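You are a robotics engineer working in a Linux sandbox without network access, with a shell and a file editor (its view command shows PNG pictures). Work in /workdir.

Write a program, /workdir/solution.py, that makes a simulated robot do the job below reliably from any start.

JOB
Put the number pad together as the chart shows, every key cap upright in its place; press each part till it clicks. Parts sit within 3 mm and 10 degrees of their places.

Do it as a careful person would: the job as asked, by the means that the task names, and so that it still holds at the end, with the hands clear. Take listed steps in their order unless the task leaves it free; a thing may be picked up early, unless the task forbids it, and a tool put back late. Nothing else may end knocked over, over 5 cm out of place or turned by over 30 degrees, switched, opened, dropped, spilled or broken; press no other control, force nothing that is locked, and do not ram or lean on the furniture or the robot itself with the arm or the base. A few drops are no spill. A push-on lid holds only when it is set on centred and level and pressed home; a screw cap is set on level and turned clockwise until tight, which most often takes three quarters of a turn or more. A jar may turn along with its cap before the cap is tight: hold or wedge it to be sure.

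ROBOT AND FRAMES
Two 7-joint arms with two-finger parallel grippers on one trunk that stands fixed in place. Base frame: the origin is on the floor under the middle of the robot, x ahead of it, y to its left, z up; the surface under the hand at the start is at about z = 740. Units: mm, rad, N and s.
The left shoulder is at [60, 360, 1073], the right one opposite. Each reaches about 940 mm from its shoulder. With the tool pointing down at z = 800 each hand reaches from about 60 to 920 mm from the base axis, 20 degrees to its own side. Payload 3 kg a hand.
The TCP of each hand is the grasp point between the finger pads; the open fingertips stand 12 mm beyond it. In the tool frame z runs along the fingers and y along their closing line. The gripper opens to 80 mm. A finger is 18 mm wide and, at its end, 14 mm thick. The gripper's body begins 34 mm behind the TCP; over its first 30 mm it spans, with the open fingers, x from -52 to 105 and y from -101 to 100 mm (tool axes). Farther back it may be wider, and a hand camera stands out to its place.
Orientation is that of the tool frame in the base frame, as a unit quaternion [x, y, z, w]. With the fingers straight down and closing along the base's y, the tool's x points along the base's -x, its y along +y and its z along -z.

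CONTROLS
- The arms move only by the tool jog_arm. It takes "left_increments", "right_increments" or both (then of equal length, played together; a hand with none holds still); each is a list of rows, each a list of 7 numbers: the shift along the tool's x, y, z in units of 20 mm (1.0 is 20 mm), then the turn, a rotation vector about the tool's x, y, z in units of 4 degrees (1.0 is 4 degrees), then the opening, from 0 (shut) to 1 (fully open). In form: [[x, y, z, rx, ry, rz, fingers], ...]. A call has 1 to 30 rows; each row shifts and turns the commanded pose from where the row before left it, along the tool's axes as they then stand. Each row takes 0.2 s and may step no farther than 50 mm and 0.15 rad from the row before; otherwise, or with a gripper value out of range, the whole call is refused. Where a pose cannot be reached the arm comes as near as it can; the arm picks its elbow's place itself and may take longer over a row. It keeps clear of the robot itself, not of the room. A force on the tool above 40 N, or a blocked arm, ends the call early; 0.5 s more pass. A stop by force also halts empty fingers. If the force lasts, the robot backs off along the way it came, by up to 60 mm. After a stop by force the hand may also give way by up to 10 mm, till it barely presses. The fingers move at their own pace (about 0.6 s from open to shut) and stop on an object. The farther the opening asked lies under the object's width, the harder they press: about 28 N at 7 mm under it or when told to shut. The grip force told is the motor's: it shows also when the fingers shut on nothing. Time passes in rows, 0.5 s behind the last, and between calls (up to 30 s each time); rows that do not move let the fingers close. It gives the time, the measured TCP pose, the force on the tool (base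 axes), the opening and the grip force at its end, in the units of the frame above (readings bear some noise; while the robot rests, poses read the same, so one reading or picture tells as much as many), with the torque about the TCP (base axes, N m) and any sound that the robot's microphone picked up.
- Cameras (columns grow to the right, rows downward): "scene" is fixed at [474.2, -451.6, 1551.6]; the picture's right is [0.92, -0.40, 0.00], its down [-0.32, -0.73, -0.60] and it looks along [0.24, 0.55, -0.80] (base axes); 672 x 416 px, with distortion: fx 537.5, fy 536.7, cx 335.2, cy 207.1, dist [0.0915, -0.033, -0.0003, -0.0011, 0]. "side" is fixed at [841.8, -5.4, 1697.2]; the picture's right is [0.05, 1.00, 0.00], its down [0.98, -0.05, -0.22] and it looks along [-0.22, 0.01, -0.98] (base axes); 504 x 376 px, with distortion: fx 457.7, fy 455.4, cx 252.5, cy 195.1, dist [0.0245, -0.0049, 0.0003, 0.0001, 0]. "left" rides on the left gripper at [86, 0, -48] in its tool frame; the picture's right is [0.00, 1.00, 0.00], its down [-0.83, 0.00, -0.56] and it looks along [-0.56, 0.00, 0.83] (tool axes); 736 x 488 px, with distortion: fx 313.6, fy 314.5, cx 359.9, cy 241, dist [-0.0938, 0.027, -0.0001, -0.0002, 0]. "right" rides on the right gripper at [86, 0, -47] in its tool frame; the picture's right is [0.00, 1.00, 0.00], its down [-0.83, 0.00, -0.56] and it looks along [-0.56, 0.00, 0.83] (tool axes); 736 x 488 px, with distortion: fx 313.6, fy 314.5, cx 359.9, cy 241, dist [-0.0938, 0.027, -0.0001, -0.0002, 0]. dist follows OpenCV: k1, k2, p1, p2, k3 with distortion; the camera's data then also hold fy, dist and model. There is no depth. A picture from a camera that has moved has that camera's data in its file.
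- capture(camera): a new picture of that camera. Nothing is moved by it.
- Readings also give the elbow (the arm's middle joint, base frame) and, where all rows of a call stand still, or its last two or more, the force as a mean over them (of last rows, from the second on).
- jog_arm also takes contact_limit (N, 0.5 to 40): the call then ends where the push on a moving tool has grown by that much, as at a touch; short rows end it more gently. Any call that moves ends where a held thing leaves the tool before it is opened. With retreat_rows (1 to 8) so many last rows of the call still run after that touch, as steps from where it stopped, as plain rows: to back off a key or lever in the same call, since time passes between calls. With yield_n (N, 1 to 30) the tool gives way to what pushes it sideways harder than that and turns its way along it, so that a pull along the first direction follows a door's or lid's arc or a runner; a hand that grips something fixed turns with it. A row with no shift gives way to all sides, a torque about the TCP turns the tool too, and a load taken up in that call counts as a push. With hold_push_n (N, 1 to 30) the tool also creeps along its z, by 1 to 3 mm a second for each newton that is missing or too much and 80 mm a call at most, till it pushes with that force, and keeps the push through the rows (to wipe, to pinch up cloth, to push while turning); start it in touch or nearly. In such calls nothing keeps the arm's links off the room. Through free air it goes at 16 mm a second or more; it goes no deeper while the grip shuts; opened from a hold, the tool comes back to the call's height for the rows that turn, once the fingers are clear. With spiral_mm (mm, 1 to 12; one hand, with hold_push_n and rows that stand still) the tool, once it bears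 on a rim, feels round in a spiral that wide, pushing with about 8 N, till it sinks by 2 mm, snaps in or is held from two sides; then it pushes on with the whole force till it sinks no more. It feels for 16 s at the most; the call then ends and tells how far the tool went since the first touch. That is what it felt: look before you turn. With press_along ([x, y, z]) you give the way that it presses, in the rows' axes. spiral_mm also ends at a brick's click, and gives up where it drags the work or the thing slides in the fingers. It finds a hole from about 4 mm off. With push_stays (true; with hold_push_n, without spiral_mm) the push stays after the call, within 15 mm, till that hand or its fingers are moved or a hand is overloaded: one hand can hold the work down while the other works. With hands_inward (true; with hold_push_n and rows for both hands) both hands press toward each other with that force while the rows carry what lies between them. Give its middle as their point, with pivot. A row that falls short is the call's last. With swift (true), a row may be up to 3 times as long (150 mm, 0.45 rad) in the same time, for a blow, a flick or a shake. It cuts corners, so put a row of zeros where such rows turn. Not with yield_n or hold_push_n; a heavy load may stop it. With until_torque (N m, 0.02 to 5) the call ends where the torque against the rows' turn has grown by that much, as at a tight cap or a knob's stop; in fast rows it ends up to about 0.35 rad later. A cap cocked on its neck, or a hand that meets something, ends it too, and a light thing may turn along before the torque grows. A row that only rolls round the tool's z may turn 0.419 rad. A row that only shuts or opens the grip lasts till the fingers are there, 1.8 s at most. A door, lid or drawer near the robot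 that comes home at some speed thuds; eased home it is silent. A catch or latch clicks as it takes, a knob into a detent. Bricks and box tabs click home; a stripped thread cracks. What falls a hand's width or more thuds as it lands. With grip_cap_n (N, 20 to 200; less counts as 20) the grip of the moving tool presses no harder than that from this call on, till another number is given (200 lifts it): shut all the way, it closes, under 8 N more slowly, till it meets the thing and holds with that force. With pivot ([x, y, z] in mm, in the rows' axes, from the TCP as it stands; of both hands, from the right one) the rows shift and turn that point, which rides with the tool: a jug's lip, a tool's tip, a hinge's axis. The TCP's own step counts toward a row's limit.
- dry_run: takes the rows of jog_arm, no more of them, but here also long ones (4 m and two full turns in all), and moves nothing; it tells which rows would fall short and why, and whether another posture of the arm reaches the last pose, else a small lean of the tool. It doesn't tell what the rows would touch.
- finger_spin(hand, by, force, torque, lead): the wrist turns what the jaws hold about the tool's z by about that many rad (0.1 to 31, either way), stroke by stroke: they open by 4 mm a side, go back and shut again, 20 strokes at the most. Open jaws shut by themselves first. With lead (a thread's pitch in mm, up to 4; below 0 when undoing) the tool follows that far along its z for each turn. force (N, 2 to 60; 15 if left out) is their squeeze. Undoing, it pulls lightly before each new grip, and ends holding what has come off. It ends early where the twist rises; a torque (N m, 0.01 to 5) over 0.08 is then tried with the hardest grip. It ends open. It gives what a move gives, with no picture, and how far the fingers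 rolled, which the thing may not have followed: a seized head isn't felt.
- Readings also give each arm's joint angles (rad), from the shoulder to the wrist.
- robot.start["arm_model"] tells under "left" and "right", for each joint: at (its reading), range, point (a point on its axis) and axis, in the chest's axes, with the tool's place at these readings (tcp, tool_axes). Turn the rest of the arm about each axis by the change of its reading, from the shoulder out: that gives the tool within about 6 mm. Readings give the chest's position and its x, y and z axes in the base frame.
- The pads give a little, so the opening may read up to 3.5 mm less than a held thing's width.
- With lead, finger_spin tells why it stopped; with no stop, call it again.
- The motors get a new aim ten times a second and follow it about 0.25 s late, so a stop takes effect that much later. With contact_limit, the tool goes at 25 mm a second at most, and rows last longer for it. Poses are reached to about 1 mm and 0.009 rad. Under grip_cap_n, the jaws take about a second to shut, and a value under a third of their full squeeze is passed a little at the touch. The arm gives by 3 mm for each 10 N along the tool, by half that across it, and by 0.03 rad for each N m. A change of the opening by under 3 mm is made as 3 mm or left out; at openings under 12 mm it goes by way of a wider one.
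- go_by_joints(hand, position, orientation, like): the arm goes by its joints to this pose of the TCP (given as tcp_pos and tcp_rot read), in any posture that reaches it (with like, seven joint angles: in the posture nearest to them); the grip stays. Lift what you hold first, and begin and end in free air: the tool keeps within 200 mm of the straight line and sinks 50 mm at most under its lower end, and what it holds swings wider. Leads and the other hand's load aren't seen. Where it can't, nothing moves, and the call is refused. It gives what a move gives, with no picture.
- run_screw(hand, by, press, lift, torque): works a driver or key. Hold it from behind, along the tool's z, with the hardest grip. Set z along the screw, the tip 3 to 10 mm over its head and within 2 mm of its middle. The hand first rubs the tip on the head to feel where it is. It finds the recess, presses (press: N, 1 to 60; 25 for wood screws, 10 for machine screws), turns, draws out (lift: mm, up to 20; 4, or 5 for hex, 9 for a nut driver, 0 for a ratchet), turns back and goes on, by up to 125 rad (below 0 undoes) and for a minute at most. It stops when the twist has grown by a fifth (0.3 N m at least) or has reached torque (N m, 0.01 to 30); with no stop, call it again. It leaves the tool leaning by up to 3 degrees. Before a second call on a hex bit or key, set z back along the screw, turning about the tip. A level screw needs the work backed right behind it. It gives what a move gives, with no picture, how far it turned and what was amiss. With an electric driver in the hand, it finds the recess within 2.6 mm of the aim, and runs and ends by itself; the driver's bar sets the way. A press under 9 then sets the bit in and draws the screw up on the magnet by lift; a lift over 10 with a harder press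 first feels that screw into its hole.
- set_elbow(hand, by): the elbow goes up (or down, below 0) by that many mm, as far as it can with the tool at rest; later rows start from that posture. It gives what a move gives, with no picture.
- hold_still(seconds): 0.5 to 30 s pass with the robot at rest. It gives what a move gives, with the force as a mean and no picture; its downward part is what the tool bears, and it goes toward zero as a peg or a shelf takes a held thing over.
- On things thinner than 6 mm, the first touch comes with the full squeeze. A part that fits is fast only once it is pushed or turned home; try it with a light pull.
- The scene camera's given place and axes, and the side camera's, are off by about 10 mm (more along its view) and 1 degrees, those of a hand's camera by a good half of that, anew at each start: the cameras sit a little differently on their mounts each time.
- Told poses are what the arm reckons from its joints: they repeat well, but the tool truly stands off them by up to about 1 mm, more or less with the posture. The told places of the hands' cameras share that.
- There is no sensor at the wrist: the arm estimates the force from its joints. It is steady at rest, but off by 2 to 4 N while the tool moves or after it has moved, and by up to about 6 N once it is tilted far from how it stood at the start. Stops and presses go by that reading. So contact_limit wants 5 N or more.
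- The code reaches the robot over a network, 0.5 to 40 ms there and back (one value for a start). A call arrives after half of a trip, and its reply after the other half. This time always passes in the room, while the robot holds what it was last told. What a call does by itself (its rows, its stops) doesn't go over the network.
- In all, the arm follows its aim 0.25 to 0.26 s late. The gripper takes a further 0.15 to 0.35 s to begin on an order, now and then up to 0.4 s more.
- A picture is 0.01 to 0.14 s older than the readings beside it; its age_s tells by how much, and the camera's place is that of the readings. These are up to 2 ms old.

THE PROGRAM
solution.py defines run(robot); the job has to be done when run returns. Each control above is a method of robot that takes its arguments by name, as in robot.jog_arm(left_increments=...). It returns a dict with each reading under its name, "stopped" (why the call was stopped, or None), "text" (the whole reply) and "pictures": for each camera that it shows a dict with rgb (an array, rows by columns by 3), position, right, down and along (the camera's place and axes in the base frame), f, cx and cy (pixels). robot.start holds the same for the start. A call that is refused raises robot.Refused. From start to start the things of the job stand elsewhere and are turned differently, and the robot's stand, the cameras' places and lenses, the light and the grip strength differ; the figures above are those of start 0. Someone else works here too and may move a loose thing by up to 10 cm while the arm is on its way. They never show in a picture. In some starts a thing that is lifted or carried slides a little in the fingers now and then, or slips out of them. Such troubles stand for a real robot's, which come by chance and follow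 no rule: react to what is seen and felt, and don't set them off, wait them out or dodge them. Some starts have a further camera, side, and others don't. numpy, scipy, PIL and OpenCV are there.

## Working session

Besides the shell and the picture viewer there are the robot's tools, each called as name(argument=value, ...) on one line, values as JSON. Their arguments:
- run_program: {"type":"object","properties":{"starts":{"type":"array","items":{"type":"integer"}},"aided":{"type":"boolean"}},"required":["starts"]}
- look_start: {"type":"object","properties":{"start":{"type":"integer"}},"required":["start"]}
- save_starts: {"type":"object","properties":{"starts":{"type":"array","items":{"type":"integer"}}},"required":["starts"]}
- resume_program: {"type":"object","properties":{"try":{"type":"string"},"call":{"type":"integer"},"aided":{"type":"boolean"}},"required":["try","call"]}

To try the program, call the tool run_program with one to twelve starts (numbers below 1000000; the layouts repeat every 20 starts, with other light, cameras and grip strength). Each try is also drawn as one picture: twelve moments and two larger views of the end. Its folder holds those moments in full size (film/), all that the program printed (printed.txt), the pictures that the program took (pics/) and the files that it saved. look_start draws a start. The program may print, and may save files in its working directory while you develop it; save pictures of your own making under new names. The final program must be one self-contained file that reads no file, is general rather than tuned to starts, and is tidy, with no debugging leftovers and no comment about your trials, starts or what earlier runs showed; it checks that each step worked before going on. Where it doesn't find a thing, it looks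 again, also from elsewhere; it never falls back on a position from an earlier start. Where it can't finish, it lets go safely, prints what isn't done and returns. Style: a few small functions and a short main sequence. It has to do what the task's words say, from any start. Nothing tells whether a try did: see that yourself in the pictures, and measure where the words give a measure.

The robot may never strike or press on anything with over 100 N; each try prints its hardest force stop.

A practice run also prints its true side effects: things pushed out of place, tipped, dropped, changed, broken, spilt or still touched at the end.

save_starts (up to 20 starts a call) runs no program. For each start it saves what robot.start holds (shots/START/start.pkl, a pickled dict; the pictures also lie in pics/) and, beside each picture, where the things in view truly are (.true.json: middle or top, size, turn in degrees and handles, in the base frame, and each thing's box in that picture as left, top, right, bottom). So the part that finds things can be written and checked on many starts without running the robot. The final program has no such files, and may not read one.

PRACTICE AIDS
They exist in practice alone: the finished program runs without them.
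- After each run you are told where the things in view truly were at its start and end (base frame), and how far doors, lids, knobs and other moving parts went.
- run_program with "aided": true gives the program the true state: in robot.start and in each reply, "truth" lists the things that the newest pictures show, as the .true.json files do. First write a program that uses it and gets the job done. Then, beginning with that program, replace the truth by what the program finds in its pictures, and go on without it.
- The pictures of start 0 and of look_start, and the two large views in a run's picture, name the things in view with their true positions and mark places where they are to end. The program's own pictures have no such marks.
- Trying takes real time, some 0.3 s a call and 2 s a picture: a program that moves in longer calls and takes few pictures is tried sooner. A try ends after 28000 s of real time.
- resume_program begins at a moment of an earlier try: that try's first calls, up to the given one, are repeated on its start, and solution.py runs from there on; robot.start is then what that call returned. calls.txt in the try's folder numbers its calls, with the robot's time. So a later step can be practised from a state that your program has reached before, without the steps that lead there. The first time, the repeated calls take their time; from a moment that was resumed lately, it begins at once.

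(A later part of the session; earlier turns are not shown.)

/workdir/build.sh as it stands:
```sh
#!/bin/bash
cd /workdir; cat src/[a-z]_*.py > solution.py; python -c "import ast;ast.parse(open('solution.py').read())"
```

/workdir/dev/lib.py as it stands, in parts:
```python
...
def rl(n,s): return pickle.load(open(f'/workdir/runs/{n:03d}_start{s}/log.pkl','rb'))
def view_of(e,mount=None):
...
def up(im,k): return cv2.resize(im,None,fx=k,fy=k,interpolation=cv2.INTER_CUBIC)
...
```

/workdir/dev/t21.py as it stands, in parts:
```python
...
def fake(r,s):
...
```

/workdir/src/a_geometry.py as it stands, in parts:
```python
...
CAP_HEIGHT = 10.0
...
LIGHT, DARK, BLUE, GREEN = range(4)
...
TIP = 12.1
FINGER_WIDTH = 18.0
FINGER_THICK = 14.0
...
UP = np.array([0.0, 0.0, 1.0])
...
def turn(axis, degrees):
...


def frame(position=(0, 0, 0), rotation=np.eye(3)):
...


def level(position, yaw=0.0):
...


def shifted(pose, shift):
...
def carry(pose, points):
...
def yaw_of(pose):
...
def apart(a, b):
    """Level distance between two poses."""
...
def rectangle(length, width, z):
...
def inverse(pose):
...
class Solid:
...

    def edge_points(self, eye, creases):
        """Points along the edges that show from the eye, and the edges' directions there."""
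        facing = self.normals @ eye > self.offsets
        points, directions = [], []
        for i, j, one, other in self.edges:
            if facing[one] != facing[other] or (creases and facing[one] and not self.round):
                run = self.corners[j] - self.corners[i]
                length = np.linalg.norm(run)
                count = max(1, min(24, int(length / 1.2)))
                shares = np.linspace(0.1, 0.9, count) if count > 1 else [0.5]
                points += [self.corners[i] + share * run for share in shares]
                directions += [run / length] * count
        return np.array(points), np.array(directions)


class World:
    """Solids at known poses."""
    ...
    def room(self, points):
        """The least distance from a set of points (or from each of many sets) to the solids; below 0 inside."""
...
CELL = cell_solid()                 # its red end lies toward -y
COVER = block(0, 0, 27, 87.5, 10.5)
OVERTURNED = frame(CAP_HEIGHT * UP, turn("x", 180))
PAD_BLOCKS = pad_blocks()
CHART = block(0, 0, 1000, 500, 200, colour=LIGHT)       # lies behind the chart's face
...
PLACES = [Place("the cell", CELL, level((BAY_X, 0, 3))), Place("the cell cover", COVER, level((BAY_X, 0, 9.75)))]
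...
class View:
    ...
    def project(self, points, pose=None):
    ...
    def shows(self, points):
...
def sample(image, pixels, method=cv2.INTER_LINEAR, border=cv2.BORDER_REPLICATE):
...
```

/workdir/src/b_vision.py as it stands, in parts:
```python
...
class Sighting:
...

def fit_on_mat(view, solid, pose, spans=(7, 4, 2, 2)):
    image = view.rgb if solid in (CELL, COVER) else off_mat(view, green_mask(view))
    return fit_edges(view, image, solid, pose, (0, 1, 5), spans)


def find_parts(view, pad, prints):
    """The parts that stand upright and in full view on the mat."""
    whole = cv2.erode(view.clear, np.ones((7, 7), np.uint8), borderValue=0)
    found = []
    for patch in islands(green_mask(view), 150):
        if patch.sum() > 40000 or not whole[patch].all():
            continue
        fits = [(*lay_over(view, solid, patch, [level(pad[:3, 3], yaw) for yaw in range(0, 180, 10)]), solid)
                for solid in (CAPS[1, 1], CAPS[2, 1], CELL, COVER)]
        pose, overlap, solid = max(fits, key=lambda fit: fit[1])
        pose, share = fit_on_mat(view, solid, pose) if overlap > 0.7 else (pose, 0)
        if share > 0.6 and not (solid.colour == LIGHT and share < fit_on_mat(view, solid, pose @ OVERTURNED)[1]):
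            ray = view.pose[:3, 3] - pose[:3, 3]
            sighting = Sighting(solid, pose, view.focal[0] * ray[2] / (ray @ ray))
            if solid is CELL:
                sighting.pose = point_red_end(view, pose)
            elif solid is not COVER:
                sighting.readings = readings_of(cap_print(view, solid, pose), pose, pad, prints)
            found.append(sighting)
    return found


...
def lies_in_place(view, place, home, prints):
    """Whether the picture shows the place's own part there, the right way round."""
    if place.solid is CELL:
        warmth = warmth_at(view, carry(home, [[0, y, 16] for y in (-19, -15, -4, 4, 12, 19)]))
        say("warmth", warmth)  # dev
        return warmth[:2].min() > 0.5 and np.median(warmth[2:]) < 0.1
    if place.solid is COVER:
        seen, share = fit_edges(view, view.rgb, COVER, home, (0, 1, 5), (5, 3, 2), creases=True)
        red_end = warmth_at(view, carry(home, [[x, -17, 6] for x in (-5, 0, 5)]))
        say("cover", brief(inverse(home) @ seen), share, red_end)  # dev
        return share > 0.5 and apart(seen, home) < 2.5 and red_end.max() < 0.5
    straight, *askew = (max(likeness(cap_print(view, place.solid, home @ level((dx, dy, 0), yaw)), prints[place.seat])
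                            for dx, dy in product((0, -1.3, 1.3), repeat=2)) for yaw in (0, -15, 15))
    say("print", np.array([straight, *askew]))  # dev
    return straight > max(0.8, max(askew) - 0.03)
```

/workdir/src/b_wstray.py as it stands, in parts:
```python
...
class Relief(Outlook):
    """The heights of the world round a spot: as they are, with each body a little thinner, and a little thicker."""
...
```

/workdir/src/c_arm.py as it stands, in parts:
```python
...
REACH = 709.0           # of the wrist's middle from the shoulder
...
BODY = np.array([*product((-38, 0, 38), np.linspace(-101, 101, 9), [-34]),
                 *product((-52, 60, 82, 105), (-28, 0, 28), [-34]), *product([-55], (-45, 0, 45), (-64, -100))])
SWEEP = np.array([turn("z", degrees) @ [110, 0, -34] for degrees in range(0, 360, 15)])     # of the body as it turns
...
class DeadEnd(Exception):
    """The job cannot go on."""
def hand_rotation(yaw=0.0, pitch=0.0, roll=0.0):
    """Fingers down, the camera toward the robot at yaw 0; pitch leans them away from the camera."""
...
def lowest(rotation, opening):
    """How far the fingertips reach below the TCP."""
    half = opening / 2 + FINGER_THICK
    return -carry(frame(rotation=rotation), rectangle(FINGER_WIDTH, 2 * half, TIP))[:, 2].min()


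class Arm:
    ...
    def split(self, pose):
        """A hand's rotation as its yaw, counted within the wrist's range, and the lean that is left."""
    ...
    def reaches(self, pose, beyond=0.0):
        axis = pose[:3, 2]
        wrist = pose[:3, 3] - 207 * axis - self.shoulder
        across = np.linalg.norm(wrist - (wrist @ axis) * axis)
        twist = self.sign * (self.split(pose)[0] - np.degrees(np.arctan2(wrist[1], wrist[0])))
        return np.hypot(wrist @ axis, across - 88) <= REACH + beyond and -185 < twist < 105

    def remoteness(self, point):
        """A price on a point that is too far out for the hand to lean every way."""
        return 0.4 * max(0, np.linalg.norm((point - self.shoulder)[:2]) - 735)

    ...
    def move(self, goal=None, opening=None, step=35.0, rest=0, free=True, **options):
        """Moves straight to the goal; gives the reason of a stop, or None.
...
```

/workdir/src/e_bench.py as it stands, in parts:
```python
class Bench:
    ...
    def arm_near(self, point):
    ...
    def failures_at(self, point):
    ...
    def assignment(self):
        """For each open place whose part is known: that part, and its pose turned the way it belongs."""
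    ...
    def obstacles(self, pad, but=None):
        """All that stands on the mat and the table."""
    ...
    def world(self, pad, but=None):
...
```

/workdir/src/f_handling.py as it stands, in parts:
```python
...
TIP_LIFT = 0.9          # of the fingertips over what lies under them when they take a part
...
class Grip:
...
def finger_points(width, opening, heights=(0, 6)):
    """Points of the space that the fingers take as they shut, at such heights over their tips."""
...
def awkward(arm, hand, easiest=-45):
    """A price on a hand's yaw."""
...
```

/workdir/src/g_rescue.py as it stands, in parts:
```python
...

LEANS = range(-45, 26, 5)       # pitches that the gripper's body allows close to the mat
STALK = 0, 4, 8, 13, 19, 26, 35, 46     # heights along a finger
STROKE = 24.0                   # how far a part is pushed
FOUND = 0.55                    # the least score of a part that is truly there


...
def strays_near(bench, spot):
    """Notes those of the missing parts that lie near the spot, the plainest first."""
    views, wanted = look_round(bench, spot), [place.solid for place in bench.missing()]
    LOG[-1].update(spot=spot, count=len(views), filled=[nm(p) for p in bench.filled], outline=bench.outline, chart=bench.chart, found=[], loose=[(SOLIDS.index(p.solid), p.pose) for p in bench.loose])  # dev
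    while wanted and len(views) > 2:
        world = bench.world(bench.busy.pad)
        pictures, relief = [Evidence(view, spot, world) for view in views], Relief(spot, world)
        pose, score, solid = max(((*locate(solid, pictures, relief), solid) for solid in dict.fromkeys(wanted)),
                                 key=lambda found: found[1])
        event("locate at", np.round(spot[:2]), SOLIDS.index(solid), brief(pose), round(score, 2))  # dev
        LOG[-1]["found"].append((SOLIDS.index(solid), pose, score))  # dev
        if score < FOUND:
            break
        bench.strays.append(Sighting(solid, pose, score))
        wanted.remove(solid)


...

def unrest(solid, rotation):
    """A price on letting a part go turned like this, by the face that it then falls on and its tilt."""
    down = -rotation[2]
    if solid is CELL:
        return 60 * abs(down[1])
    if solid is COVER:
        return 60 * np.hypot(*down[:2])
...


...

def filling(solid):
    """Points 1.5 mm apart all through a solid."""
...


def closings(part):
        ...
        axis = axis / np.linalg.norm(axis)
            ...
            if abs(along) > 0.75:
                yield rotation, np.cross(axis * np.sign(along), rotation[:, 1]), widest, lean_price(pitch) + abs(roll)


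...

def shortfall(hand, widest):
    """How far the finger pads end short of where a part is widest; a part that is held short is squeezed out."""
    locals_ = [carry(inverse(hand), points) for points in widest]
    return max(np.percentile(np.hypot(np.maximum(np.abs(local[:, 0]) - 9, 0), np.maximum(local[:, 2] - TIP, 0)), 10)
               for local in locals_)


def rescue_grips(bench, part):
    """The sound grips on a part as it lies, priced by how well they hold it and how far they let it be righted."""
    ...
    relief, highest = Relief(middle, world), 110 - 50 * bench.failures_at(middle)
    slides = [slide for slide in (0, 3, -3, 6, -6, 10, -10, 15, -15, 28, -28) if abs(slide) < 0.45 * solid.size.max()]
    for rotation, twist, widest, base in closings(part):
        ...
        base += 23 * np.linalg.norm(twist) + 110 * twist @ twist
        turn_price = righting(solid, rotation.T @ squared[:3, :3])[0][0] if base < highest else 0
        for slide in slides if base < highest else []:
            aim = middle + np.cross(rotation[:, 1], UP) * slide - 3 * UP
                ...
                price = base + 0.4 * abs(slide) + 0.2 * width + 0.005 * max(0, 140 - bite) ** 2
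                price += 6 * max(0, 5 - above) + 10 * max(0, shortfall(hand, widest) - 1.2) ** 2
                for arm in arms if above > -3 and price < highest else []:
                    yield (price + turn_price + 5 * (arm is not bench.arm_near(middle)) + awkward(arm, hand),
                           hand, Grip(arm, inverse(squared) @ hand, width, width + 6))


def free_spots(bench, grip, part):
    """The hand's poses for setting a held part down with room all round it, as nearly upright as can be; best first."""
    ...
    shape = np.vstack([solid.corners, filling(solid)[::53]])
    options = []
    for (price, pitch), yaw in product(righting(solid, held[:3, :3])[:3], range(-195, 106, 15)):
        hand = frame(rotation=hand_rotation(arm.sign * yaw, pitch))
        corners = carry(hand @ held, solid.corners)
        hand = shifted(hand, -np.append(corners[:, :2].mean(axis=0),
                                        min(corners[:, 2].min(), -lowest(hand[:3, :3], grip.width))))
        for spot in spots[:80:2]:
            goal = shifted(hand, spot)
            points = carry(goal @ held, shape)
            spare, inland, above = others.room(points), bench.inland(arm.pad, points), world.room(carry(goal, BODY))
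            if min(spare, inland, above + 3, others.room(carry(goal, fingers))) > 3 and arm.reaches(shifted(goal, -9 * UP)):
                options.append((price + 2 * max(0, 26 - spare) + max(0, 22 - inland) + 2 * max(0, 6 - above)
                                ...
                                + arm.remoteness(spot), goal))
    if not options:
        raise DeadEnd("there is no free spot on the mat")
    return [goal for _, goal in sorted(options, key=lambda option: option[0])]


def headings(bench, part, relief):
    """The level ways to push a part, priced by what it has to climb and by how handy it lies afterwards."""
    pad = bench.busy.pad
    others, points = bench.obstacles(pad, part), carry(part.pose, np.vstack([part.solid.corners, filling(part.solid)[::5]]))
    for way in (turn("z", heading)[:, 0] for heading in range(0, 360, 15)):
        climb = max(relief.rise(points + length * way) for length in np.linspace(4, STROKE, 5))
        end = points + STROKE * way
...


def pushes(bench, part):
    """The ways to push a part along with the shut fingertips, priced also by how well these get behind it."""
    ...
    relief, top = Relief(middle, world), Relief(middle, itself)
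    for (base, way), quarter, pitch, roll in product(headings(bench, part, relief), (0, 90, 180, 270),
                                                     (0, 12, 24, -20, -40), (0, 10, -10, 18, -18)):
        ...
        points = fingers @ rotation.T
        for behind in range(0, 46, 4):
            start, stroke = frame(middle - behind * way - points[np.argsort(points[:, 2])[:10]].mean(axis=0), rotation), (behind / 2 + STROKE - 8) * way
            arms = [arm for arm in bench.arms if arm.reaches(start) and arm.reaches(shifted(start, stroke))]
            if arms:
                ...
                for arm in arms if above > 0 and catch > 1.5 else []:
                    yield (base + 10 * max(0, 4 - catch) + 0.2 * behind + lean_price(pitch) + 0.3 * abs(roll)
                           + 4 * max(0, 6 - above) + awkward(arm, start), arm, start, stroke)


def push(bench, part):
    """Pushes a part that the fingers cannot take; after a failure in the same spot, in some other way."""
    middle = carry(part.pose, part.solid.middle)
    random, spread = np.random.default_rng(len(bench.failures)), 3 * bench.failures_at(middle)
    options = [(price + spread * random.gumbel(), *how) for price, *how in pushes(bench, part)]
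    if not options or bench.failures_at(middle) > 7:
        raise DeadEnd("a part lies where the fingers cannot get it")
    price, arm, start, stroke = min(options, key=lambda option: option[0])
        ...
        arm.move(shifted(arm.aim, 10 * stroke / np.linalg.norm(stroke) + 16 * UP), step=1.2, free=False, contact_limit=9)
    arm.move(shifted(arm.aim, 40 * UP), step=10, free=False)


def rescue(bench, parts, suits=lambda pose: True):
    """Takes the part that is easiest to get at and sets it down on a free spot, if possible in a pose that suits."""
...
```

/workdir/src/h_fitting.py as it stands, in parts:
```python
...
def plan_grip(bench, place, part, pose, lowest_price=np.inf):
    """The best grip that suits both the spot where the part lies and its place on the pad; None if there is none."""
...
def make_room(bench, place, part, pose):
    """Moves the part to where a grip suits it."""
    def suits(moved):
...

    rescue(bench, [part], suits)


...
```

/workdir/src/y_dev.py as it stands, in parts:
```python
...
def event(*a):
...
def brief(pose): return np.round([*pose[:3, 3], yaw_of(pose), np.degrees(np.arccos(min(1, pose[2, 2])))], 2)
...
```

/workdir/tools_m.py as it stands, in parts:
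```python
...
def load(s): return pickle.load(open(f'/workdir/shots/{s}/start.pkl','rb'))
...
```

View /workdir/v/a.png

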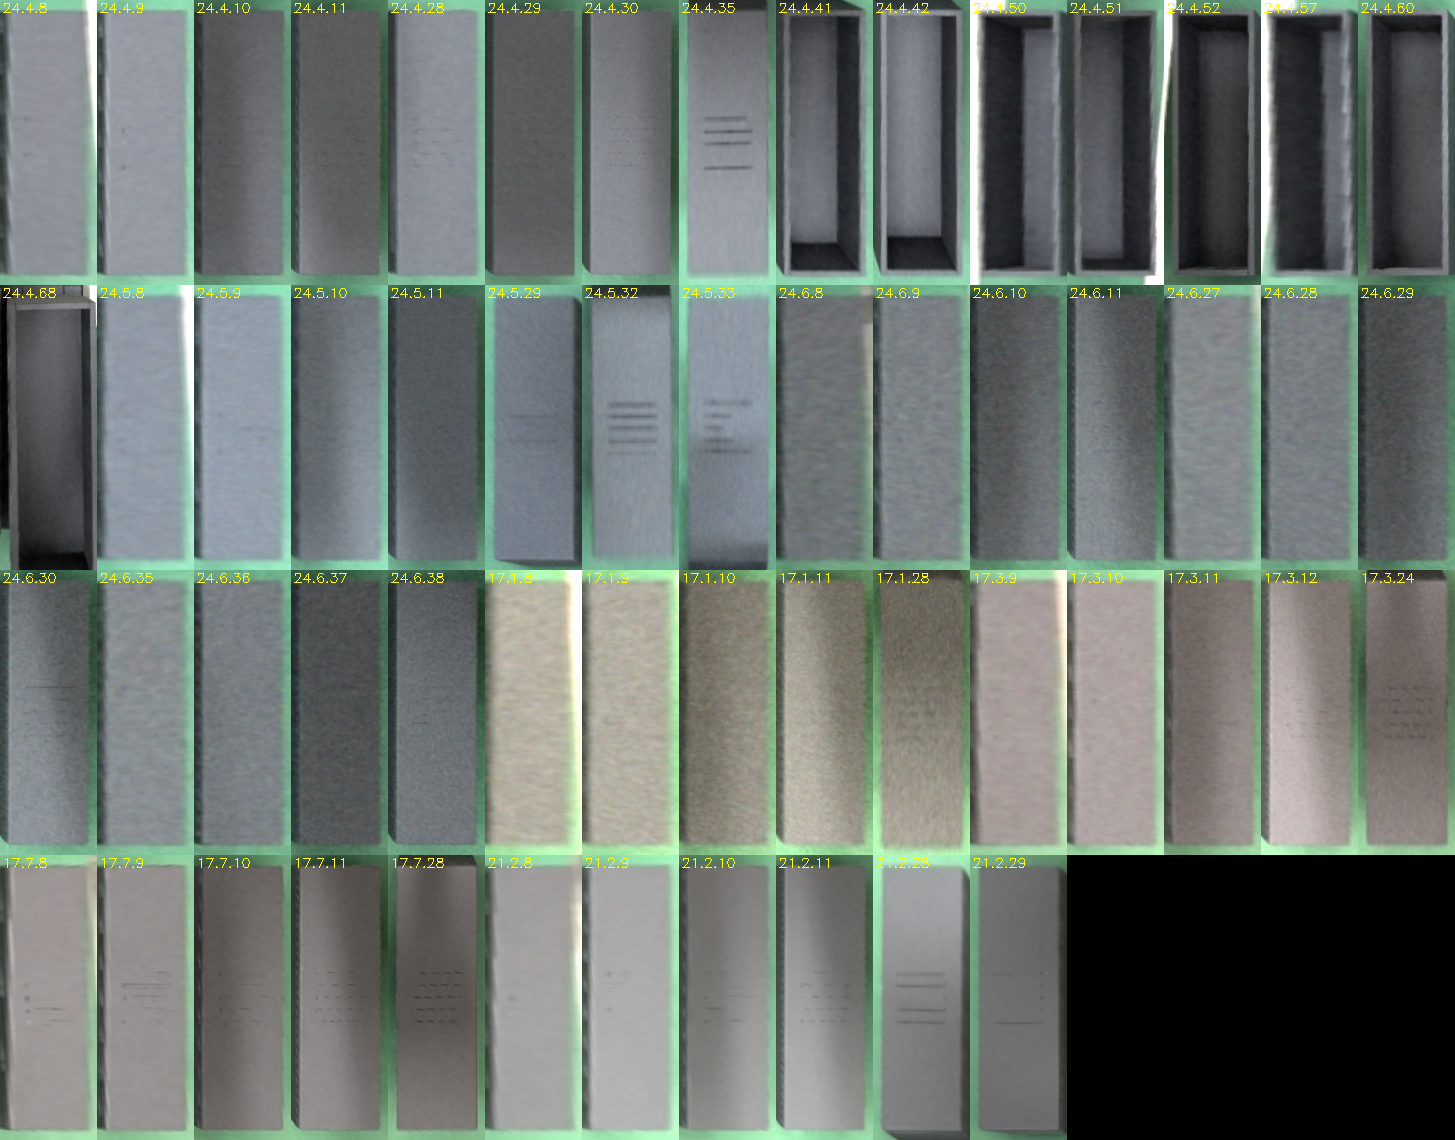

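```bash
cd /workdir/dev && cat > t42.py <<'EOF'
from t21 import *
def hollowness(view,pose,h=11):
    x,y=np.meshgrid(np.arange(-h,h+.1,.5),np.linspace(-36,36,60))
    points=carry(pose,np.dstack([x,y,0*x+COVER.size[2]]))
    sh=np.log(sample(view.rgb.mean(axis=2)+4,view.project(points)))
    steps=np.abs((sh[:,4:]-sh[:,:-4]).reshape(5,12,-1).mean(axis=1)).max(axis=1)
    return np.median(steps)
items=pickle.load(open('covers.pkl','rb')); Ls={}
out=[]
for r,s,i,pose in items:
    L=Ls.get((r,s)) or rl(r,s); Ls[r,s]=L; v=view_of(L[i])
    out.append(f"{r}.{s}.{i}:{hollowness(v,pose):.2f}/{max(hollowness(v,pose@level((d,0,0))) for d in (-1.2,1.2)):.2f}/{min(hollowness(v,pose@level((d,0,0))) for d in (-1.2,0,1.2)):.2f}")
print(' '.join(out))
L=Ls[24,4]
for i,e in enumerate(L):
    for k,pose,sc in e.get('found',[]):
        print(i,brief(pose),end=' ')
        for j in range(i-e['count']+1,i+1):
            v=view_of(L[j]); eye=carry(inverse(pose),v.pose[:3,3]); p=pose if eye[2]>5 else pose@frame(10.5*UP,turn('y',180))
            print(f"{'T' if eye[2]>5 else 'B'}{hollowness(v,p):.2f}({v.shows(carry(p,rectangle(20,70,10.5))).sum()})",end=' ')
        print()
EOF
python t42.py
```

```text
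24.4.8:0.02/0.04/0.02 24.4.9:0.02/0.07/0.02 24.4.10:0.06/0.07/0.06 24.4.11:0.03/0.03/0.03 24.4.28:0.03/0.03/0.03 24.4.29:0.02/0.02/0.02 24.4.30:0.06/0.06/0.06 24.4.35:0.04/0.04/0.03 24.4.41:0.76/1.02/0.76 24.4.42:0.84/0.90/0.84 24.4.50:0.89/0.97/0.89 24.4.51:0.68/0.90/0.68 24.4.52:0.30/0.84/0.30 24.4.57:0.75/0.81/0.75 24.4.60:0.32/0.74/0.32 24.4.68:0.48/0.51/0.26 24.5.8:0.02/0.06/0.02 24.5.9:0.02/0.03/0.02 24.5.10:0.06/0.06/0.06 24.5.11:0.04/0.04/0.04 24.5.29:0.02/0.03/0.02 24.5.32:0.03/0.09/0.03 24.5.33:0.03/0.03/0.03 24.6.8:0.02/0.04/0.02 24.6.9:0.03/0.04/0.02 24.6.10:0.07/0.06/0.06 24.6.11:0.08/0.08/0.08 24.6.27:0.02/0.03/0.02 24.6.28:0.02/0.03/0.02 24.6.29:0.07/0.07/0.07 24.6.30:0.08/0.08/0.08 24.6.35:0.02/0.03/0.02 24.6.36:0.03/0.03/0.03 24.6.37:0.04/0.04/0.04 24.6.38:0.04/0.04/0.03 17.1.8:0.05/0.11/0.04 17.1.9:0.02/0.03/0.02 17.1.10:0.06/0.06/0.06 17.1.11:0.07/0.07/0.07 17.1.28:0.03/0.04/0.03 17.3.9:0.02/0.03/0.02 17.3.10:0.02/0.04/0.02 17.3.11:0.05/0.05/0.05 17.3.12:0.06/0.06/0.06 17.3.24:0.04/0.04/0.04 17.7.8:0.02/0.05/0.02 17.7.9:0.01/0.05/0.01 17.7.10:0.06/0.06/0.06 17.7.11:0.08/0.08/0.08 17.7.28:0.04/0.05/0.03 21.2.8:0.01/0.04/0.01 21.2.9:0.01/0.04/0.01 21.2.10:0.06/0.06/0.06 21.2.11:0.07/0.07/0.07 21.2.28:0.02/0.03/0.02 21.2.29:0.02/0.02/0.02
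82 [802.02   6.42 765.65  -0.02  20.71] T0.65(4) T0.28(4) T0.59(4) T0.45(4) T0.45(4) T0.43(4) 
96 [ 817.56    7.87  757.06 -177.62   33.68] T0.31(4) T0.06(4) T0.07(4) T0.43(4) T0.23(4) T0.24(4) 
110 [832.89   5.06 763.15   0.56 156.67] B0.32(4) B0.14(4) B0.31(4) B0.46(4) B0.40(4) B0.24(4) 
123 [832.12   5.76 749.63   0.21   1.02] T0.56(4) T0.30(4) T0.61(4) T0.68(4) T0.65(4) 
136 [ 832.76    5.41  749.31 -179.71    2.1 ] T0.64(4) T0.31(4) T0.63(4) T0.64(4) T0.67(4) 
149 [834.49   1.02 750.2   -0.43   6.94] T0.61(4) T0.31(4) T0.64(4) T0.65(4) T0.72(4) 
170 [ 837.39    4.12  760.29 -179.4   178.7 ] B0.77(4) B0.52(4) B0.75(4) B0.62(4) B0.65(4) 
183 [ 839.81    4.7   750.04 -179.81    8.67] T0.69(4) T0.49(4) T0.71(4) T0.72(4) T0.62(4) 
196 [843.46   2.33 760.34   0.03 171.49] B0.69(4) B0.38(4) B0.74(4) B0.71(4) B0.58(4) 
```

```bash
cd /workdir && cp -r src bak/src_024 && python - <<'EOF'
import re
def sub(f,a,b,n=1):
    s=open('src/'+f).read(); assert s.count(a)>=1,(f,a); assert n!=1 or s.count(a)==1,(f,a,s.count(a)); open('src/'+f,'w').write(s.replace(a,b))
sub('a_geometry.py','''OVERTURNED = frame(CAP_HEIGHT * UP, turn("x", 180))
''','')
sub('a_geometry.py','''    def edge_points(self, eye, creases):''','''    def overturned(self, pose):
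        return pose @ frame(self.size * UP, turn("x", 180))

    def edge_points(self, eye, creases):''')
sub('b_vision.py','''def fit_on_mat(''','''def plainness(view, pose):
    """Above 0 if the cover shows its plain top in this pose, below 0 if it shows the walls of its open side."""
    x, y = np.meshgrid(np.arange(-11, 11.1, 0.5), np.linspace(-36, 36, 60))
    points = carry(pose, np.dstack([x, y, np.full_like(x, COVER.size[2])]))
    shades = np.log(sample(view.rgb.mean(axis=2) + 4, view.project(points)))
    steps = (shades[:, 4:] - shades[:, :-4]).reshape(5, 12, -1).mean(axis=1)
    return max(0.18 - float(np.median(np.abs(steps).max(axis=1))), -0.18)


def cover_way_up(views, pose):
    """The cover's pose, overturned if its open side is where the top should be."""
    def votes(pose):
        eyes = [carry(inverse(pose), view.pose[:3, 3]) for view in views]
        return sum(plainness(view, pose) for view, eye in zip(views, eyes) if eye[2] > 0.4 * np.linalg.norm(eye))

    return max((pose, COVER.overturned(pose)), key=votes)


def stands_upright(view, solid, pose, share):
    """Whether a part whose edges fit this pose by such a share is the right way up."""
    if solid is COVER:
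        return plainness(view, pose) > 0
    return solid is CELL or share >= fit_on_mat(view, solid, solid.overturned(pose))[1]


def fit_on_mat(''')
sub('b_vision.py','''        if share > 0.6 and not (solid.colour == LIGHT and share < fit_on_mat(view, solid, pose @ OVERTURNED)[1]):''','''        if share > 0.6 and stands_upright(view, solid, pose, share):''')
sub('b_vision.py','''share, red_end)  # dev
        return share > 0.5 and apart(seen, home) < 2.5 and red_end.max() < 0.5''','''share, red_end, plainness(view, seen))  # dev
        return share > 0.5 and apart(seen, home) < 2.5 and red_end.max() < 0.5 and plainness(view, seen) > 0''')
sub('c_arm.py','''    """How far the fingertips reach below the TCP."""
    half = opening / 2 + FINGER_THICK
    return -carry(frame(rotation=rotation), rectangle(FINGER_WIDTH, 2 * half, TIP))[:, 2].min()''','''    """How far the hand reaches below the TCP, with some room to spare for its body."""
    tips = rectangle(FINGER_WIDTH, opening + 2 * FINGER_THICK, TIP)
    return max(np.max(tips @ -rotation[2]), np.max(BODY @ -rotation[2]) + 7)''')
sub('c_arm.py','''        return np.hypot(wrist @ axis, across - 88) <= REACH + beyond and -185 < twist < 105''','''        outward = axis[:2] @ wrist[:2] / np.linalg.norm(wrist[:2])
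        return np.hypot(wrist @ axis, across - 88) <= REACH + beyond and -185 < twist < 105 and outward < 0.75''')
sub('c_arm.py','''        """A price on a point that is too far out for the hand to lean every way."""
        return 0.4 * max(0, np.linalg.norm((point - self.shoulder)[:2]) - 735)''','''        """A price on a point that is too far out for the hand to lean every way, or even to stand upright."""
        distance = np.linalg.norm((point - self.shoulder)[:2])
        return 0.4 * max(0, distance - 735) + 2 * max(0, distance - 815)''')
g='g_rescue.py'
sub(g,'''LEANS = range(-45, 26, 5)       # pitches that the gripper's body allows close to the mat
''','''LEANS = range(-45, 26, 5)       # pitches that the gripper's body allows close to the mat
RELEASES = np.array(list(product(range(-45, 66, 5), (0, 40, -40))))     # pitch and roll for letting a part go
GRAVITY = np.array([[-hand_rotation(0, pitch + off, roll)[2] for off in (0, -20, -10, 10, 20)]
                    for pitch, roll in RELEASES])       # in the hand's axes, at each of these and about it
''')
sub(g,'''        bench.strays.append(Sighting(solid, pose, score))''','''        bench.strays.append(Sighting(solid, cover_way_up(views, pose) if solid is COVER else pose, score))
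        event("way up", brief(bench.strays[-1].pose)) if solid is COVER else None  # dev''')
s=open('src/'+g).read()
a=s.index('def unrest('); b=s.index('def filling(')
s=s[:a]+'''def unrest(solid, gravity):
    """A price on letting a part go, from gravity's way in its axes: by the face that it falls on, and its tilt."""
    if solid is CELL:
        return 60 * np.abs(gravity[..., 1])
    ways = (solid.offsets - solid.normals @ solid.middle) / np.maximum(gravity @ solid.normals.T, 1e-6)
    tilt = np.degrees(np.arccos(np.clip(-gravity[..., 2], -1, 1)))
    return np.take([60, 60, 60, 60, 0, 120], ways.argmin(axis=-1)) + 0.25 * tilt


def lean_price(pitch, roll):
    return 0.1 * abs(pitch) + 0.3 * (np.maximum(pitch - 15, 0) + np.maximum(-35 - pitch, 0) + abs(roll))


def righting(solid, held):
    """The prices of the releases for a part that sits like this in the hand, with how far it has to fall."""
    body, part = (np.max(points @ GRAVITY[:, 0].T, axis=0) for points in (BODY, carry(held, solid.corners)))
    fall = np.maximum(body - np.maximum(part, TIP + 3), 0)
    return unrest(solid, GRAVITY @ held[:3, :3]).mean(axis=1) + lean_price(*RELEASES.T) + 1.5 * fall


'''+s[b:]
open('src/'+g,'w').write(s)
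sub(g,'''widest, lean_price(pitch) + abs(roll)''','''widest, lean_price(pitch, roll) + 0.7 * abs(roll)''')
sub(g,'''def shortfall(hand, widest):''','''def shortfall(hand, solid, widest):''')
sub(g,'''np.maximum(local[:, 2] - TIP, 0)), 10)''','''np.maximum(local[:, 2] - TIP, 0)), 180 / solid.size.max())''')
sub(g,'''15, -15, 28, -28) if''','''15, -15, 28, -28, 37, -37) if''')
sub(g,'''        turn_price = righting(solid, rotation.T @ squared[:3, :3])[0][0] if base < highest else 0
''','')
sub(g,'shortfall(hand, widest) - 1.2','shortfall(hand, solid, widest) - 1.2')
sub(g,'''                    yield (price + turn_price + 5 * (arm is not bench.arm_near(middle)) + awkward(arm, hand),
                           hand, Grip(arm, inverse(squared) @ hand, width, width + 6))''','''                    extra = righting(solid, inverse(hand) @ squared).min() + 5 * (arm is not bench.arm_near(middle))
                    yield price + extra + awkward(arm, hand), hand, Grip(arm, inverse(squared) @ hand, width, width + 6)''')
sub(g,'''    options = []
    for (price, pitch), yaw in product(righting(solid, held[:3, :3])[:3], range(-195, 106, 15)):
        hand = frame(rotation=hand_rotation(arm.sign * yaw, pitch))
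        corners = carry(hand @ held, solid.corners)
        hand = shifted(hand, -np.append(corners[:, :2].mean(axis=0),
                                        min(corners[:, 2].min(), -lowest(hand[:3, :3], grip.width))))
        for spot in spots[:80:2]:
            goal = shifted(hand, spot)
            points = carry(goal @ held, shape)
            spare, inland, above = others.room(points), bench.inland(arm.pad, points), world.room(carry(goal, BODY))
''','''    options, prices = [], righting(solid, held)
    for release, yaw in product(np.argsort(prices)[:4], range(-195, 106, 15)):
        price, (pitch, roll) = prices[release], RELEASES[release]
        hand = frame(rotation=hand_rotation(arm.sign * yaw, pitch, roll))
        points = carry(hand @ held, shape)
        foot = points[:, 2].min()
        points = np.vstack([points, (points - (points[:, 2:] - foot) * (hand @ held)[:3, 2]) * (1 - UP) + foot * UP])
        centred = -np.append(points[:, :2].max(axis=0) + points[:, :2].min(axis=0), 0) / 2
        centred[2] = max(-foot, lowest(hand[:3, :3], grip.width))
        for spot in spots[:80:2]:
            goal, swept = shifted(hand, spot + centred), points + spot + centred
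            spare, inland, above = others.room(swept), bench.inland(arm.pad, swept), world.room(carry(goal, BODY))
''')
sub(g,'''def headings(bench, part, relief):
    """The level ways to push a part, priced by what it has to climb and by how handy it lies afterwards."""''','''def headings(bench, part, relief, suits):
    """The level ways to push a part to where it suits, priced by what it has to climb and by how handy it lies."""''')
sub(g,'''    for way in (turn("z", heading)[:, 0] for heading in range(0, 360, 15)):
        climb''','''    ways = [turn("z", heading)[:, 0] for heading in range(0, 360, 15)]
    for way in (way for way in ways if suits(shifted(part.pose, STROKE * way))):
        climb''')
sub(g,'def pushes(bench, part):','def pushes(bench, part, suits):')
sub(g,'product(headings(bench, part, relief), (0, 90, 180, 270),','product(headings(bench, part, relief, suits), (0, 90, 180, 270),')
sub(g,'''        for behind in range(0, 46, 4):
            start, stroke = frame(middle - behind * way - points[np.argsort(points[:, 2])[:10]].mean(axis=0), rotation), (behind / 2 + STROKE - 8) * way
''','''        rear = middle + way * np.min((carry(part.pose, part.solid.corners) - middle) @ way)
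        for behind in range(-10, 36, 4):
            start = frame(rear - behind * way - points[np.argsort(points[:, 2])[:10]].mean(axis=0), rotation)
            stroke = (behind / 2 + STROKE - 3) * way
''')
sub(g,'''0.2 * behind + lean_price(pitch) + 0.3 * abs(roll)''','''0.2 * behind + lean_price(pitch, roll)''')
sub(g,'''def push(bench, part):
    """Pushes a part that the fingers cannot take; after a failure in the same spot, in some other way."""''','''def push(bench, part, suits=lambda pose: True, highest=np.inf):
    """Pushes a part along, each time from the same spot in some other way; tells whether there was a way."""''')
sub(g,'''for price, *how in pushes(bench, part)]
    if not options or bench.failures_at(middle) > 7:
        raise DeadEnd("a part lies where the fingers cannot get it")''','''for price, *how in pushes(bench, part, suits) if price < highest]
    if not options or bench.failures_at(middle) > 7:
        return False''')
sub(g,'''    arm.move(shifted(arm.aim, 40 * UP), step=10, free=False)
''','''    arm.move(shifted(arm.aim, 40 * UP), step=10, free=False)
    return True
''')
sub(g,'''    if not options:
        return push(bench, parts[0])
''','''    if not options:
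        if not any(push(bench, part) for part in parts):
            raise DeadEnd("a part lies where the fingers cannot get it")
        return
''')
sub('h_fitting.py','''    """Moves the part to where a grip suits it."""''','''    """Moves the part to where a grip suits it: by a short push if that is easy, else in the fingers."""''')
sub('h_fitting.py','''    rescue(bench, [part], suits)
''','''    if bench.failures_at(carry(pose, part.solid.middle)) or not push(bench, part, suits, 35):
        rescue(bench, [part], suits)
''')
EOF
./build.sh; cd dev; cat > t43.py <<'EOF'
from t21 import *
def test(b,part,push=True):
    b.strays=[part]; t=time.time()
    o=list(rescue_grips(b,part)); t1=time.time()
    print(brief(part.pose))
    if o:
        pr,st,g=min(o,key=lambda o:o[0]); goal=free_spots(b,g,part)[0]; held=goal@inverse(g.hand)
        print('  grip',len(o),round(pr),g.arm.side,round(g.width),st[:3,3],g.arm.split(st),'->',goal[:3,3],g.arm.split(goal),'tilt',brief(held)[4],'fall',round(carry(held,part.solid.corners)[:,2].min()-750),round(t1-t,1),round(time.time()-t1,1))
    t=time.time(); o=list(pushes(b,part,lambda p:True)) if push or not o else []
    if o:
        pr,arm,st,stroke=min(o,key=lambda o:o[0]); print('  push',len(o),round(pr),arm.side,st[:3,3],arm.split(st),stroke,round(time.time()-t,1))
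if __name__=='__main__':
  b,L=fake(24,4); print(cv2.minAreaRect(b.outline), b.chart[:3,2:].T)
  b.loose=[p for p in b.loose if p.solid is not CELL]; b.filled=[PLACES[0]]
  place=PLACES[1]; part,pose=b.assignment()[place]
  def suits(moved):
        moved = moved @ inverse(part.pose) @ pose
        return plan_grip(b, place, part, level((*moved[:2, 3], pose[2, 3]), yaw_of(moved)), 48)
  t=time.time(); o=list(pushes(b,part,suits)); print(len(o),time.time()-t)
  for pr,arm,st,stroke in sorted(o,key=lambda o:o[0])[:3]: print('  push',round(pr),arm.side,st[:3,3],arm.split(st),stroke)
  b.loose.remove(part); test(b,part,False)
  for p in (level((841,-97,750),-19),level((826,-135,750),0),level((717,-275,750),90),level((797,4,767),0),level((832,5,750),0)):
    test(b,Sighting(COVER,COVER.overturned(p),1),False)
  test(b,Sighting(COVER,frame((826,-125,763.5),turn('y',90)),1),False)
  test(b,Sighting(COVER,frame((717,-275,763.5),turn('z',90)@turn('y',90)),1),False)
EOF
python t43.py
```

```text
((22.487991333007812, 0.377655029296875), (617.0025024414062, 267.85223388671875), 89.83154296875) [[   0.86   -0.02   -0.51]
 [ 985.14 -105.07  855.45]]
203 16.808969259262085
  push 16 right [ 873.22 -121.09  769.21] [ 30.   0. -24.   0.] [-15.59  -9.     0.  ]
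  push 18 right [ 874.26 -111.49  771.72] [-45.    17.93 -11.9    1.88] [-11.31 -11.31   0.  ]
  push 19 right [ 873.78 -112.26  772.61] [135.   -17.82  19.83   3.14] [-11.31 -11.31   0.  ]
[ 848.51 -135.36  750.4     4.13    0.  ]
  grip 392 46 right 26 [ 847.58 -132.46  768.44] [ 94.13 -10.    -0.    -0.  ] -> [ 728.75 -266.69  768.39] [-0.  0.  0.  0.] tilt 0.05 fall 0 10.2 5.2
[841.  -97.  760.5 -19.  180. ]
  grip 358 153 right 31 [ 830.39 -137.43  766.37] [-94.  -0.  35.  -0.] -> [ 822.84 -203.09  844.31] [135.   -36.22 -57.45 -20.91] tilt 79.46 fall 10 10.0 5.1
[ 826.  -135.   760.5    0.   180. ]
  grip 694 122 right 25 [ 826.   -176.07  766.37] [-90.   0.  35.   0.] -> [ 837.55 -155.94  838.19] [-60.   0. -65.   0.] tilt 80.0 fall 6 9.8 4.6
[ 717.  -275.   760.5   90.   180. ]
  grip 3947 106 right 25 [ 674.98 -275.    766.22] [180.   0.  45.   0.] -> [ 829.28 -211.38  838.19] [ 75.  -0. -65.  -0.] tilt 70.0 fall 10 12.2 5.2
[797.    4.  777.5   0.  180. ]
  grip 208 91 right 25 [797.   -38.02 780.87] [-90.   0.  45.   0.] -> [ 833.45 -148.85  838.19] [-60.   0. -65.   0.] tilt 70.0 fall 9 9.3 5.5
[832.    5.  760.5   0.  180. ]
  push 205 134 left [855.78  77.05 765.75] [-195.    0.   20.   -0.] [ -9.32 -34.77   0.  ] 8.7
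[ 826.  -125.   763.5    0.    90. ]
  grip 1799 42 right 10 [ 831.25 -142.43  767.17] [ 90.   0. -20.   0.] -> [ 805.55 -268.03  811.04] [ 45.   -38.73  33.55  12.21] tilt 58.23 fall 5 11.1 5.0
[ 717.  -275.   763.5   90.    90. ]
  grip 6406 39 right 10 [ 702.93 -269.75  766.37] [180.   0.  35.   0.] -> [ 748.59 -248.28  796.28] [135. -40.   0.   0.] tilt 50.0 fall 7 15.0 5.0
```

```bash
cd /workdir && cat > dev/ed.py <<'EOF'
def sub(f,a,b):
    p='/workdir/src/'+f; s=open(p).read(); assert s.count(a)==1,(f,a,s.count(a)); open(p,'w').write(s.replace(a,b))
def between(f,a,b,new):
    p='/workdir/src/'+f; s=open(p).read(); i=s.index(a); j=s.index(b,i) if b else len(s); open(p,'w').write(s[:i]+new+s[j:])
EOF
cd dev && python - <<'EOF'
from ed import *
g='g_rescue.py'
sub(g,'''np.array(list(product(range(-45, 66, 5), (0, 40, -40))))''','''np.array([*product(range(-45, 66, 5), [0]), (0, 40), (0, -40)])''')
sub(g,'STROKE = 24.0 ','STROKE = 20.0 ')
sub('c_arm.py','*product((-52, 60, 82, 105), (-28, 0, 28), [-34])','*product((-52, 60, 82, 105), range(-28, 29, 14), [-34])')
between(g,'def headings(','def push(','''def headings(bench, part, relief, suits):
    """The level ways to push a part to where it suits, priced by what it has to climb and by how handy it lies."""
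    pad, solid = bench.busy.pad, part.solid
    others, points = bench.obstacles(pad, part), carry(part.pose, np.vstack([solid.corners, filling(solid)[::5]]))
    for way in (turn("z", heading)[:, 0] for heading in range(0, 360, 15)):
        if suits(shifted(part.pose, STROKE * way)):
            climb = max(relief.rise(points + length * way) for length in np.linspace(4, STROKE, 5))
            end, askew = points + STROKE * way, abs(np.prod(way @ part.pose[:3, :2])) * solid.size.max()
            yield (4 * max(climb, 0) - min(others.room(end), 15) + max(0, 15 - bench.inland(pad, end)) + 0.3 * askew
                   + bench.arm_near(end[0]).remoteness(end.mean(axis=0))), way


def pushes(bench, part, suits):
    """The ways to push a part along with the shut fingertips, priced also by how well these get behind it."""
    world, itself = bench.world(bench.busy.pad, part), World([(part.solid, part.pose)])
    middle, fingers = carry(part.pose, part.solid.middle), finger_points(-3, 0, STALK)
    relief, top, lengths = Relief(middle, world), Relief(middle, itself), np.arange(0, 60, 4)
    for (base, way), quarter, pitch, roll in product(headings(bench, part, relief, suits), (0, 90, 180, 270),
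                                                     (0, 12, 24, -20, -40), (0, 10, -10, 18, -18)):
        rotation = hand_rotation(np.degrees(np.arctan2(way[1], way[0])) + quarter, pitch, roll)
        points = fingers @ rotation.T
        rear = middle + way * np.min((carry(part.pose, part.solid.corners) - middle) @ way)
        for behind in range(-10, 36, 4):
            start = frame(rear - behind * way - points[np.argsort(points[:, 2])[:10]].mean(axis=0), rotation)
            arms = [arm for arm in bench.arms if arm.reaches(start)]
            if arms:
                swept = carry(start, fingers) + lengths[:, None, None] * way
                rise = max(relief.rise(swept[:8].reshape(-1, 3)), top.rise(swept[0])) + TIP_LIFT
                start, depths = shifted(start, rise * UP), -itself.room(swept + rise * UP)
                stroke = (lengths[np.argmax(depths > 0)] - 2 + STROKE) * way
                above = min(world.room(carry(start, BODY) + shift) for shift in (0, stroke))
                for arm in arms if above > 0 and depths[:8].max() > 1.5 else []:
                    if arm.reaches(shifted(start, stroke)):
                        yield (base + 10 * max(0, 4 - depths[:8].max()) + 0.2 * behind + lean_price(pitch, roll)
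                               + 4 * max(0, 6 - above) + awkward(arm, start), arm, start, stroke)


''')
EOF
python t43.py; cd ..; ./build.sh; cd dev; python resume.py 24 4 38 '-'
```

```text
((22.487991333007812, 0.377655029296875), (617.0025024414062, 267.85223388671875), 89.83154296875) [[   0.86   -0.02   -0.51]
 [ 985.14 -105.07  855.45]]
184 18.563435316085815
  push 21 right [ 871.44 -135.36  765.75] [180.   0.  20.   0.] [-22.   0.   0.]
  push 21 right [ 875.44 -135.36  765.75] [180.   0.  20.   0.] [-26.   0.   0.]
  push 23 right [ 871.52 -129.19  768.73] [195.   0.  20.  -0.] [-21.25  -5.69   0.  ]
[ 848.51 -135.36  750.4     4.13    0.  ]
  grip 392 46 right 26 [ 847.58 -132.46  768.44] [ 94.13 -10.    -0.    -0.  ] -> [ 728.75 -266.69  768.39] [-0.  0.  0.  0.] tilt 0.05 fall 0 10.0 5.2
[841.  -97.  760.5 -19.  180. ]
  grip 354 153 right 31 [ 830.39 -137.43  766.37] [-94.  -0.  35.  -0.] -> [ 830.82 -159.86  838.19] [-60.   0. -65.   0.] tilt 80.0 fall 6 9.7 5.1
[ 826.  -135.   760.5    0.   180. ]
  grip 693 122 right 25 [ 826.   -176.07  766.37] [-90.   0.  35.   0.] -> [ 837.55 -155.94  838.19] [-60.   0. -65.   0.] tilt 80.0 fall 6 9.5 5.0
[ 717.  -275.   760.5   90.   180. ]
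  grip 3942 106 right 25 [ 674.98 -275.    766.22] [180.   0.  45.   0.] -> [ 829.28 -211.38  838.19] [ 75.  -0. -65.  -0.] tilt 70.0 fall 10 12.7 5.0
[797.    4.  777.5   0.  180. ]
  grip 208 91 right 25 [797.   -38.02 780.87] [-90.   0.  45.   0.] -> [ 833.45 -148.85  838.19] [-60.   0. -65.   0.] tilt 70.0 fall 9 9.3 5.4
[832.    5.  760.5   0.  180. ]
  push 174 144 left [836.32  66.75 765.75] [-180.    0.   20.   -0.] [ -0. -26.   0.] 10.7
[ 826.  -125.   763.5    0.    90. ]
  grip 1794 45 right 10 [ 831.25 -156.    766.93] [-90.   0.  25.   0.] -> [ 736.07 -254.7   796.28] [30. 40. -0. -0.] tilt 50.0 fall 7 11.4 5.0
[ 717.  -275.   763.5   90.    90. ]
  grip 6405 39 right 10 [ 702.93 -269.75  766.37] [180.   0.  35.   0.] -> [ 748.59 -248.28  796.28] [135. -40.   0.   0.] tilt 50.0 fall 7 14.1 5.0
call 171 t 237.5 ['cell']
```

resume_program(try="024_start4", call=171)

```text
start 4: the program ran to its end; ended at 683 s after 273 calls; force stops 0; side effects: none; picture: runs/025_start4/film.png
truly, at the start (base frame, mm): penlight cell middle [849.0, 135.0, 757.0], turned -90.0 degrees; cell cover middle [849.0, -135.0, 755.0], turned -86.0 degrees; key cap middle [672.0, 168.0, 755.0], turned -92.0 degrees; key cap middle [789.0, -157.0, 755.0], turned -68.0 degrees; key cap middle [674.0, 222.0, 755.0], turned -68.0 degrees; key cap middle [787.0, 226.0, 755.0], turned -85.0 degrees; key cap middle [728.0, 113.0, 755.0], turned -89.0 degrees; key cap middle [733.0, -100.0, 755.0], turned 6.0 degrees; key cap middle [673.0, 110.0, 755.0], turned -101.0 degrees; key cap middle [729.0, 227.0, 755.0], turned -82.0 degrees; key cap middle [730.0, 169.0, 755.0], turned -112.0 degrees; key cap middle [729.0, -216.0, 755.0], turned -10.0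 degrees; key cap middle [673.0, -216.0, 755.0], turned -75.0 degrees; key cap middle [790.0, -215.0, 755.0], turned -108.0 degrees; key cap middle [731.0, -157.0, 755.0], turned -74.0 degrees; wide key cap middle [790.0, 111.0, 755.0], turned -109.0 degrees
truly, at the end (base frame, mm): penlight cell middle [796.0, 6.0, 760.0], turned -90.0 degrees; cell cover middle [796.0, 6.0, 765.0], turned 90.0 degrees; key cap middle [672.0, 168.0, 755.0], turned -92.0 degrees; key cap middle [789.0, -157.0, 755.0], turned -68.0 degrees; key cap middle [674.0, 222.0, 755.0], turned -68.0 degrees; key cap middle [787.0, 226.0, 755.0], turned -85.0 degrees; key cap middle [728.0, 113.0, 755.0], turned -89.0 degrees; key cap middle [733.0, -100.0, 755.0], turned 6.0 degrees; key cap middle [673.0, 110.0, 755.0], turned -101.0 degrees; key cap middle [729.0, 227.0, 755.0], turned -82.0 degrees; key cap middle [730.0, 169.0, 755.0], turned -112.0 degrees; key cap middle [729.0, -216.0, 755.0], turned -10.0 degrees; key cap middle [673.0, -216.0, 755.0], turned -75.0 degrees; key cap middle [790.0, -215.0, 755.0], turned -108.0 degrees; key cap middle [731.0, -157.0, 755.0], turned -74.0 degrees; wide key cap middle [790.0, 111.0, 755.0], turned -109.0 degrees
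cell cover #13 locate at [812.  14.] 4 [839.74 -69.1  760.68 174.86 176.04] 0.47
cell cover #19 locate at [707.  14.] 4 [721.44  11.36 780.42 -87.5  175.09] 0.21
cell cover #25 locate at [812. -92.] 4 [840.44 -68.63 760.66 176.69 178.85] 0.8
cell cover #25 way up [840.44 -68.63 760.66 176.69 178.85]
cell cover #25 rescue right price 153 w 28 from [ 838. -101.  768.] [-93.   5.  40.] to [ 719. -270.  831.] [-15.  -0. -60.] tilt 79.86
cell cover #25 detour
cell cover #25 not there [0.05 0.97 0.22 1.24 0.5  1.13 0.82]
cell cover #26 TROUBLE the fingers did not close on it
cell cover #26 detour
cell cover #42 locate at [ 838. -100.] 4 [ 858.88 -154.53  750.03  174.68    8.61] 0.67
cell cover #42 way up [ 860.45 -154.71  760.41  174.68  171.39]
cell cover #42 rescue right price 225 w 34 from [ 855. -186.  766.] [ 70.  -0. -25.] to [ 749. -258.  825.] [180.   0.  40.] tilt 114.06
cell cover #57 locate at [ 749. -258.] 4 [ 777.37 -257.28  759.9    90.11  179.62] 0.76
cell cover #57 way up [ 777.37 -257.28  759.9    90.11  179.62]
cell cover #57 rescue right price 117 w 25 from [ 736. -257.  766.] [180.  -0.  40.] to [ 829. -207.  838.] [ 75.  -0. -65.] tilt 74.84
Stopped: practice stop.
Not done: the cap in row 1, column 4; the cap in row 1, column 1; the cap in row 1, column 3; the cap in row 1, column 2; the cap in row 2, column 3; the cap in row 2, column 1; the cap in row 3, column 1; the cap in row 5, column 1; the cap in row 5, column 3; the cap in row 4, column 1; the cap in row 4, column 3; the cap in row 4, column 4; the cap in row 3, column 2; the cap in row 2, column 4; the cap in row 2, column 2; the cap in row 3, column 3; the cap in row 4, column 2
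end 682.7
```

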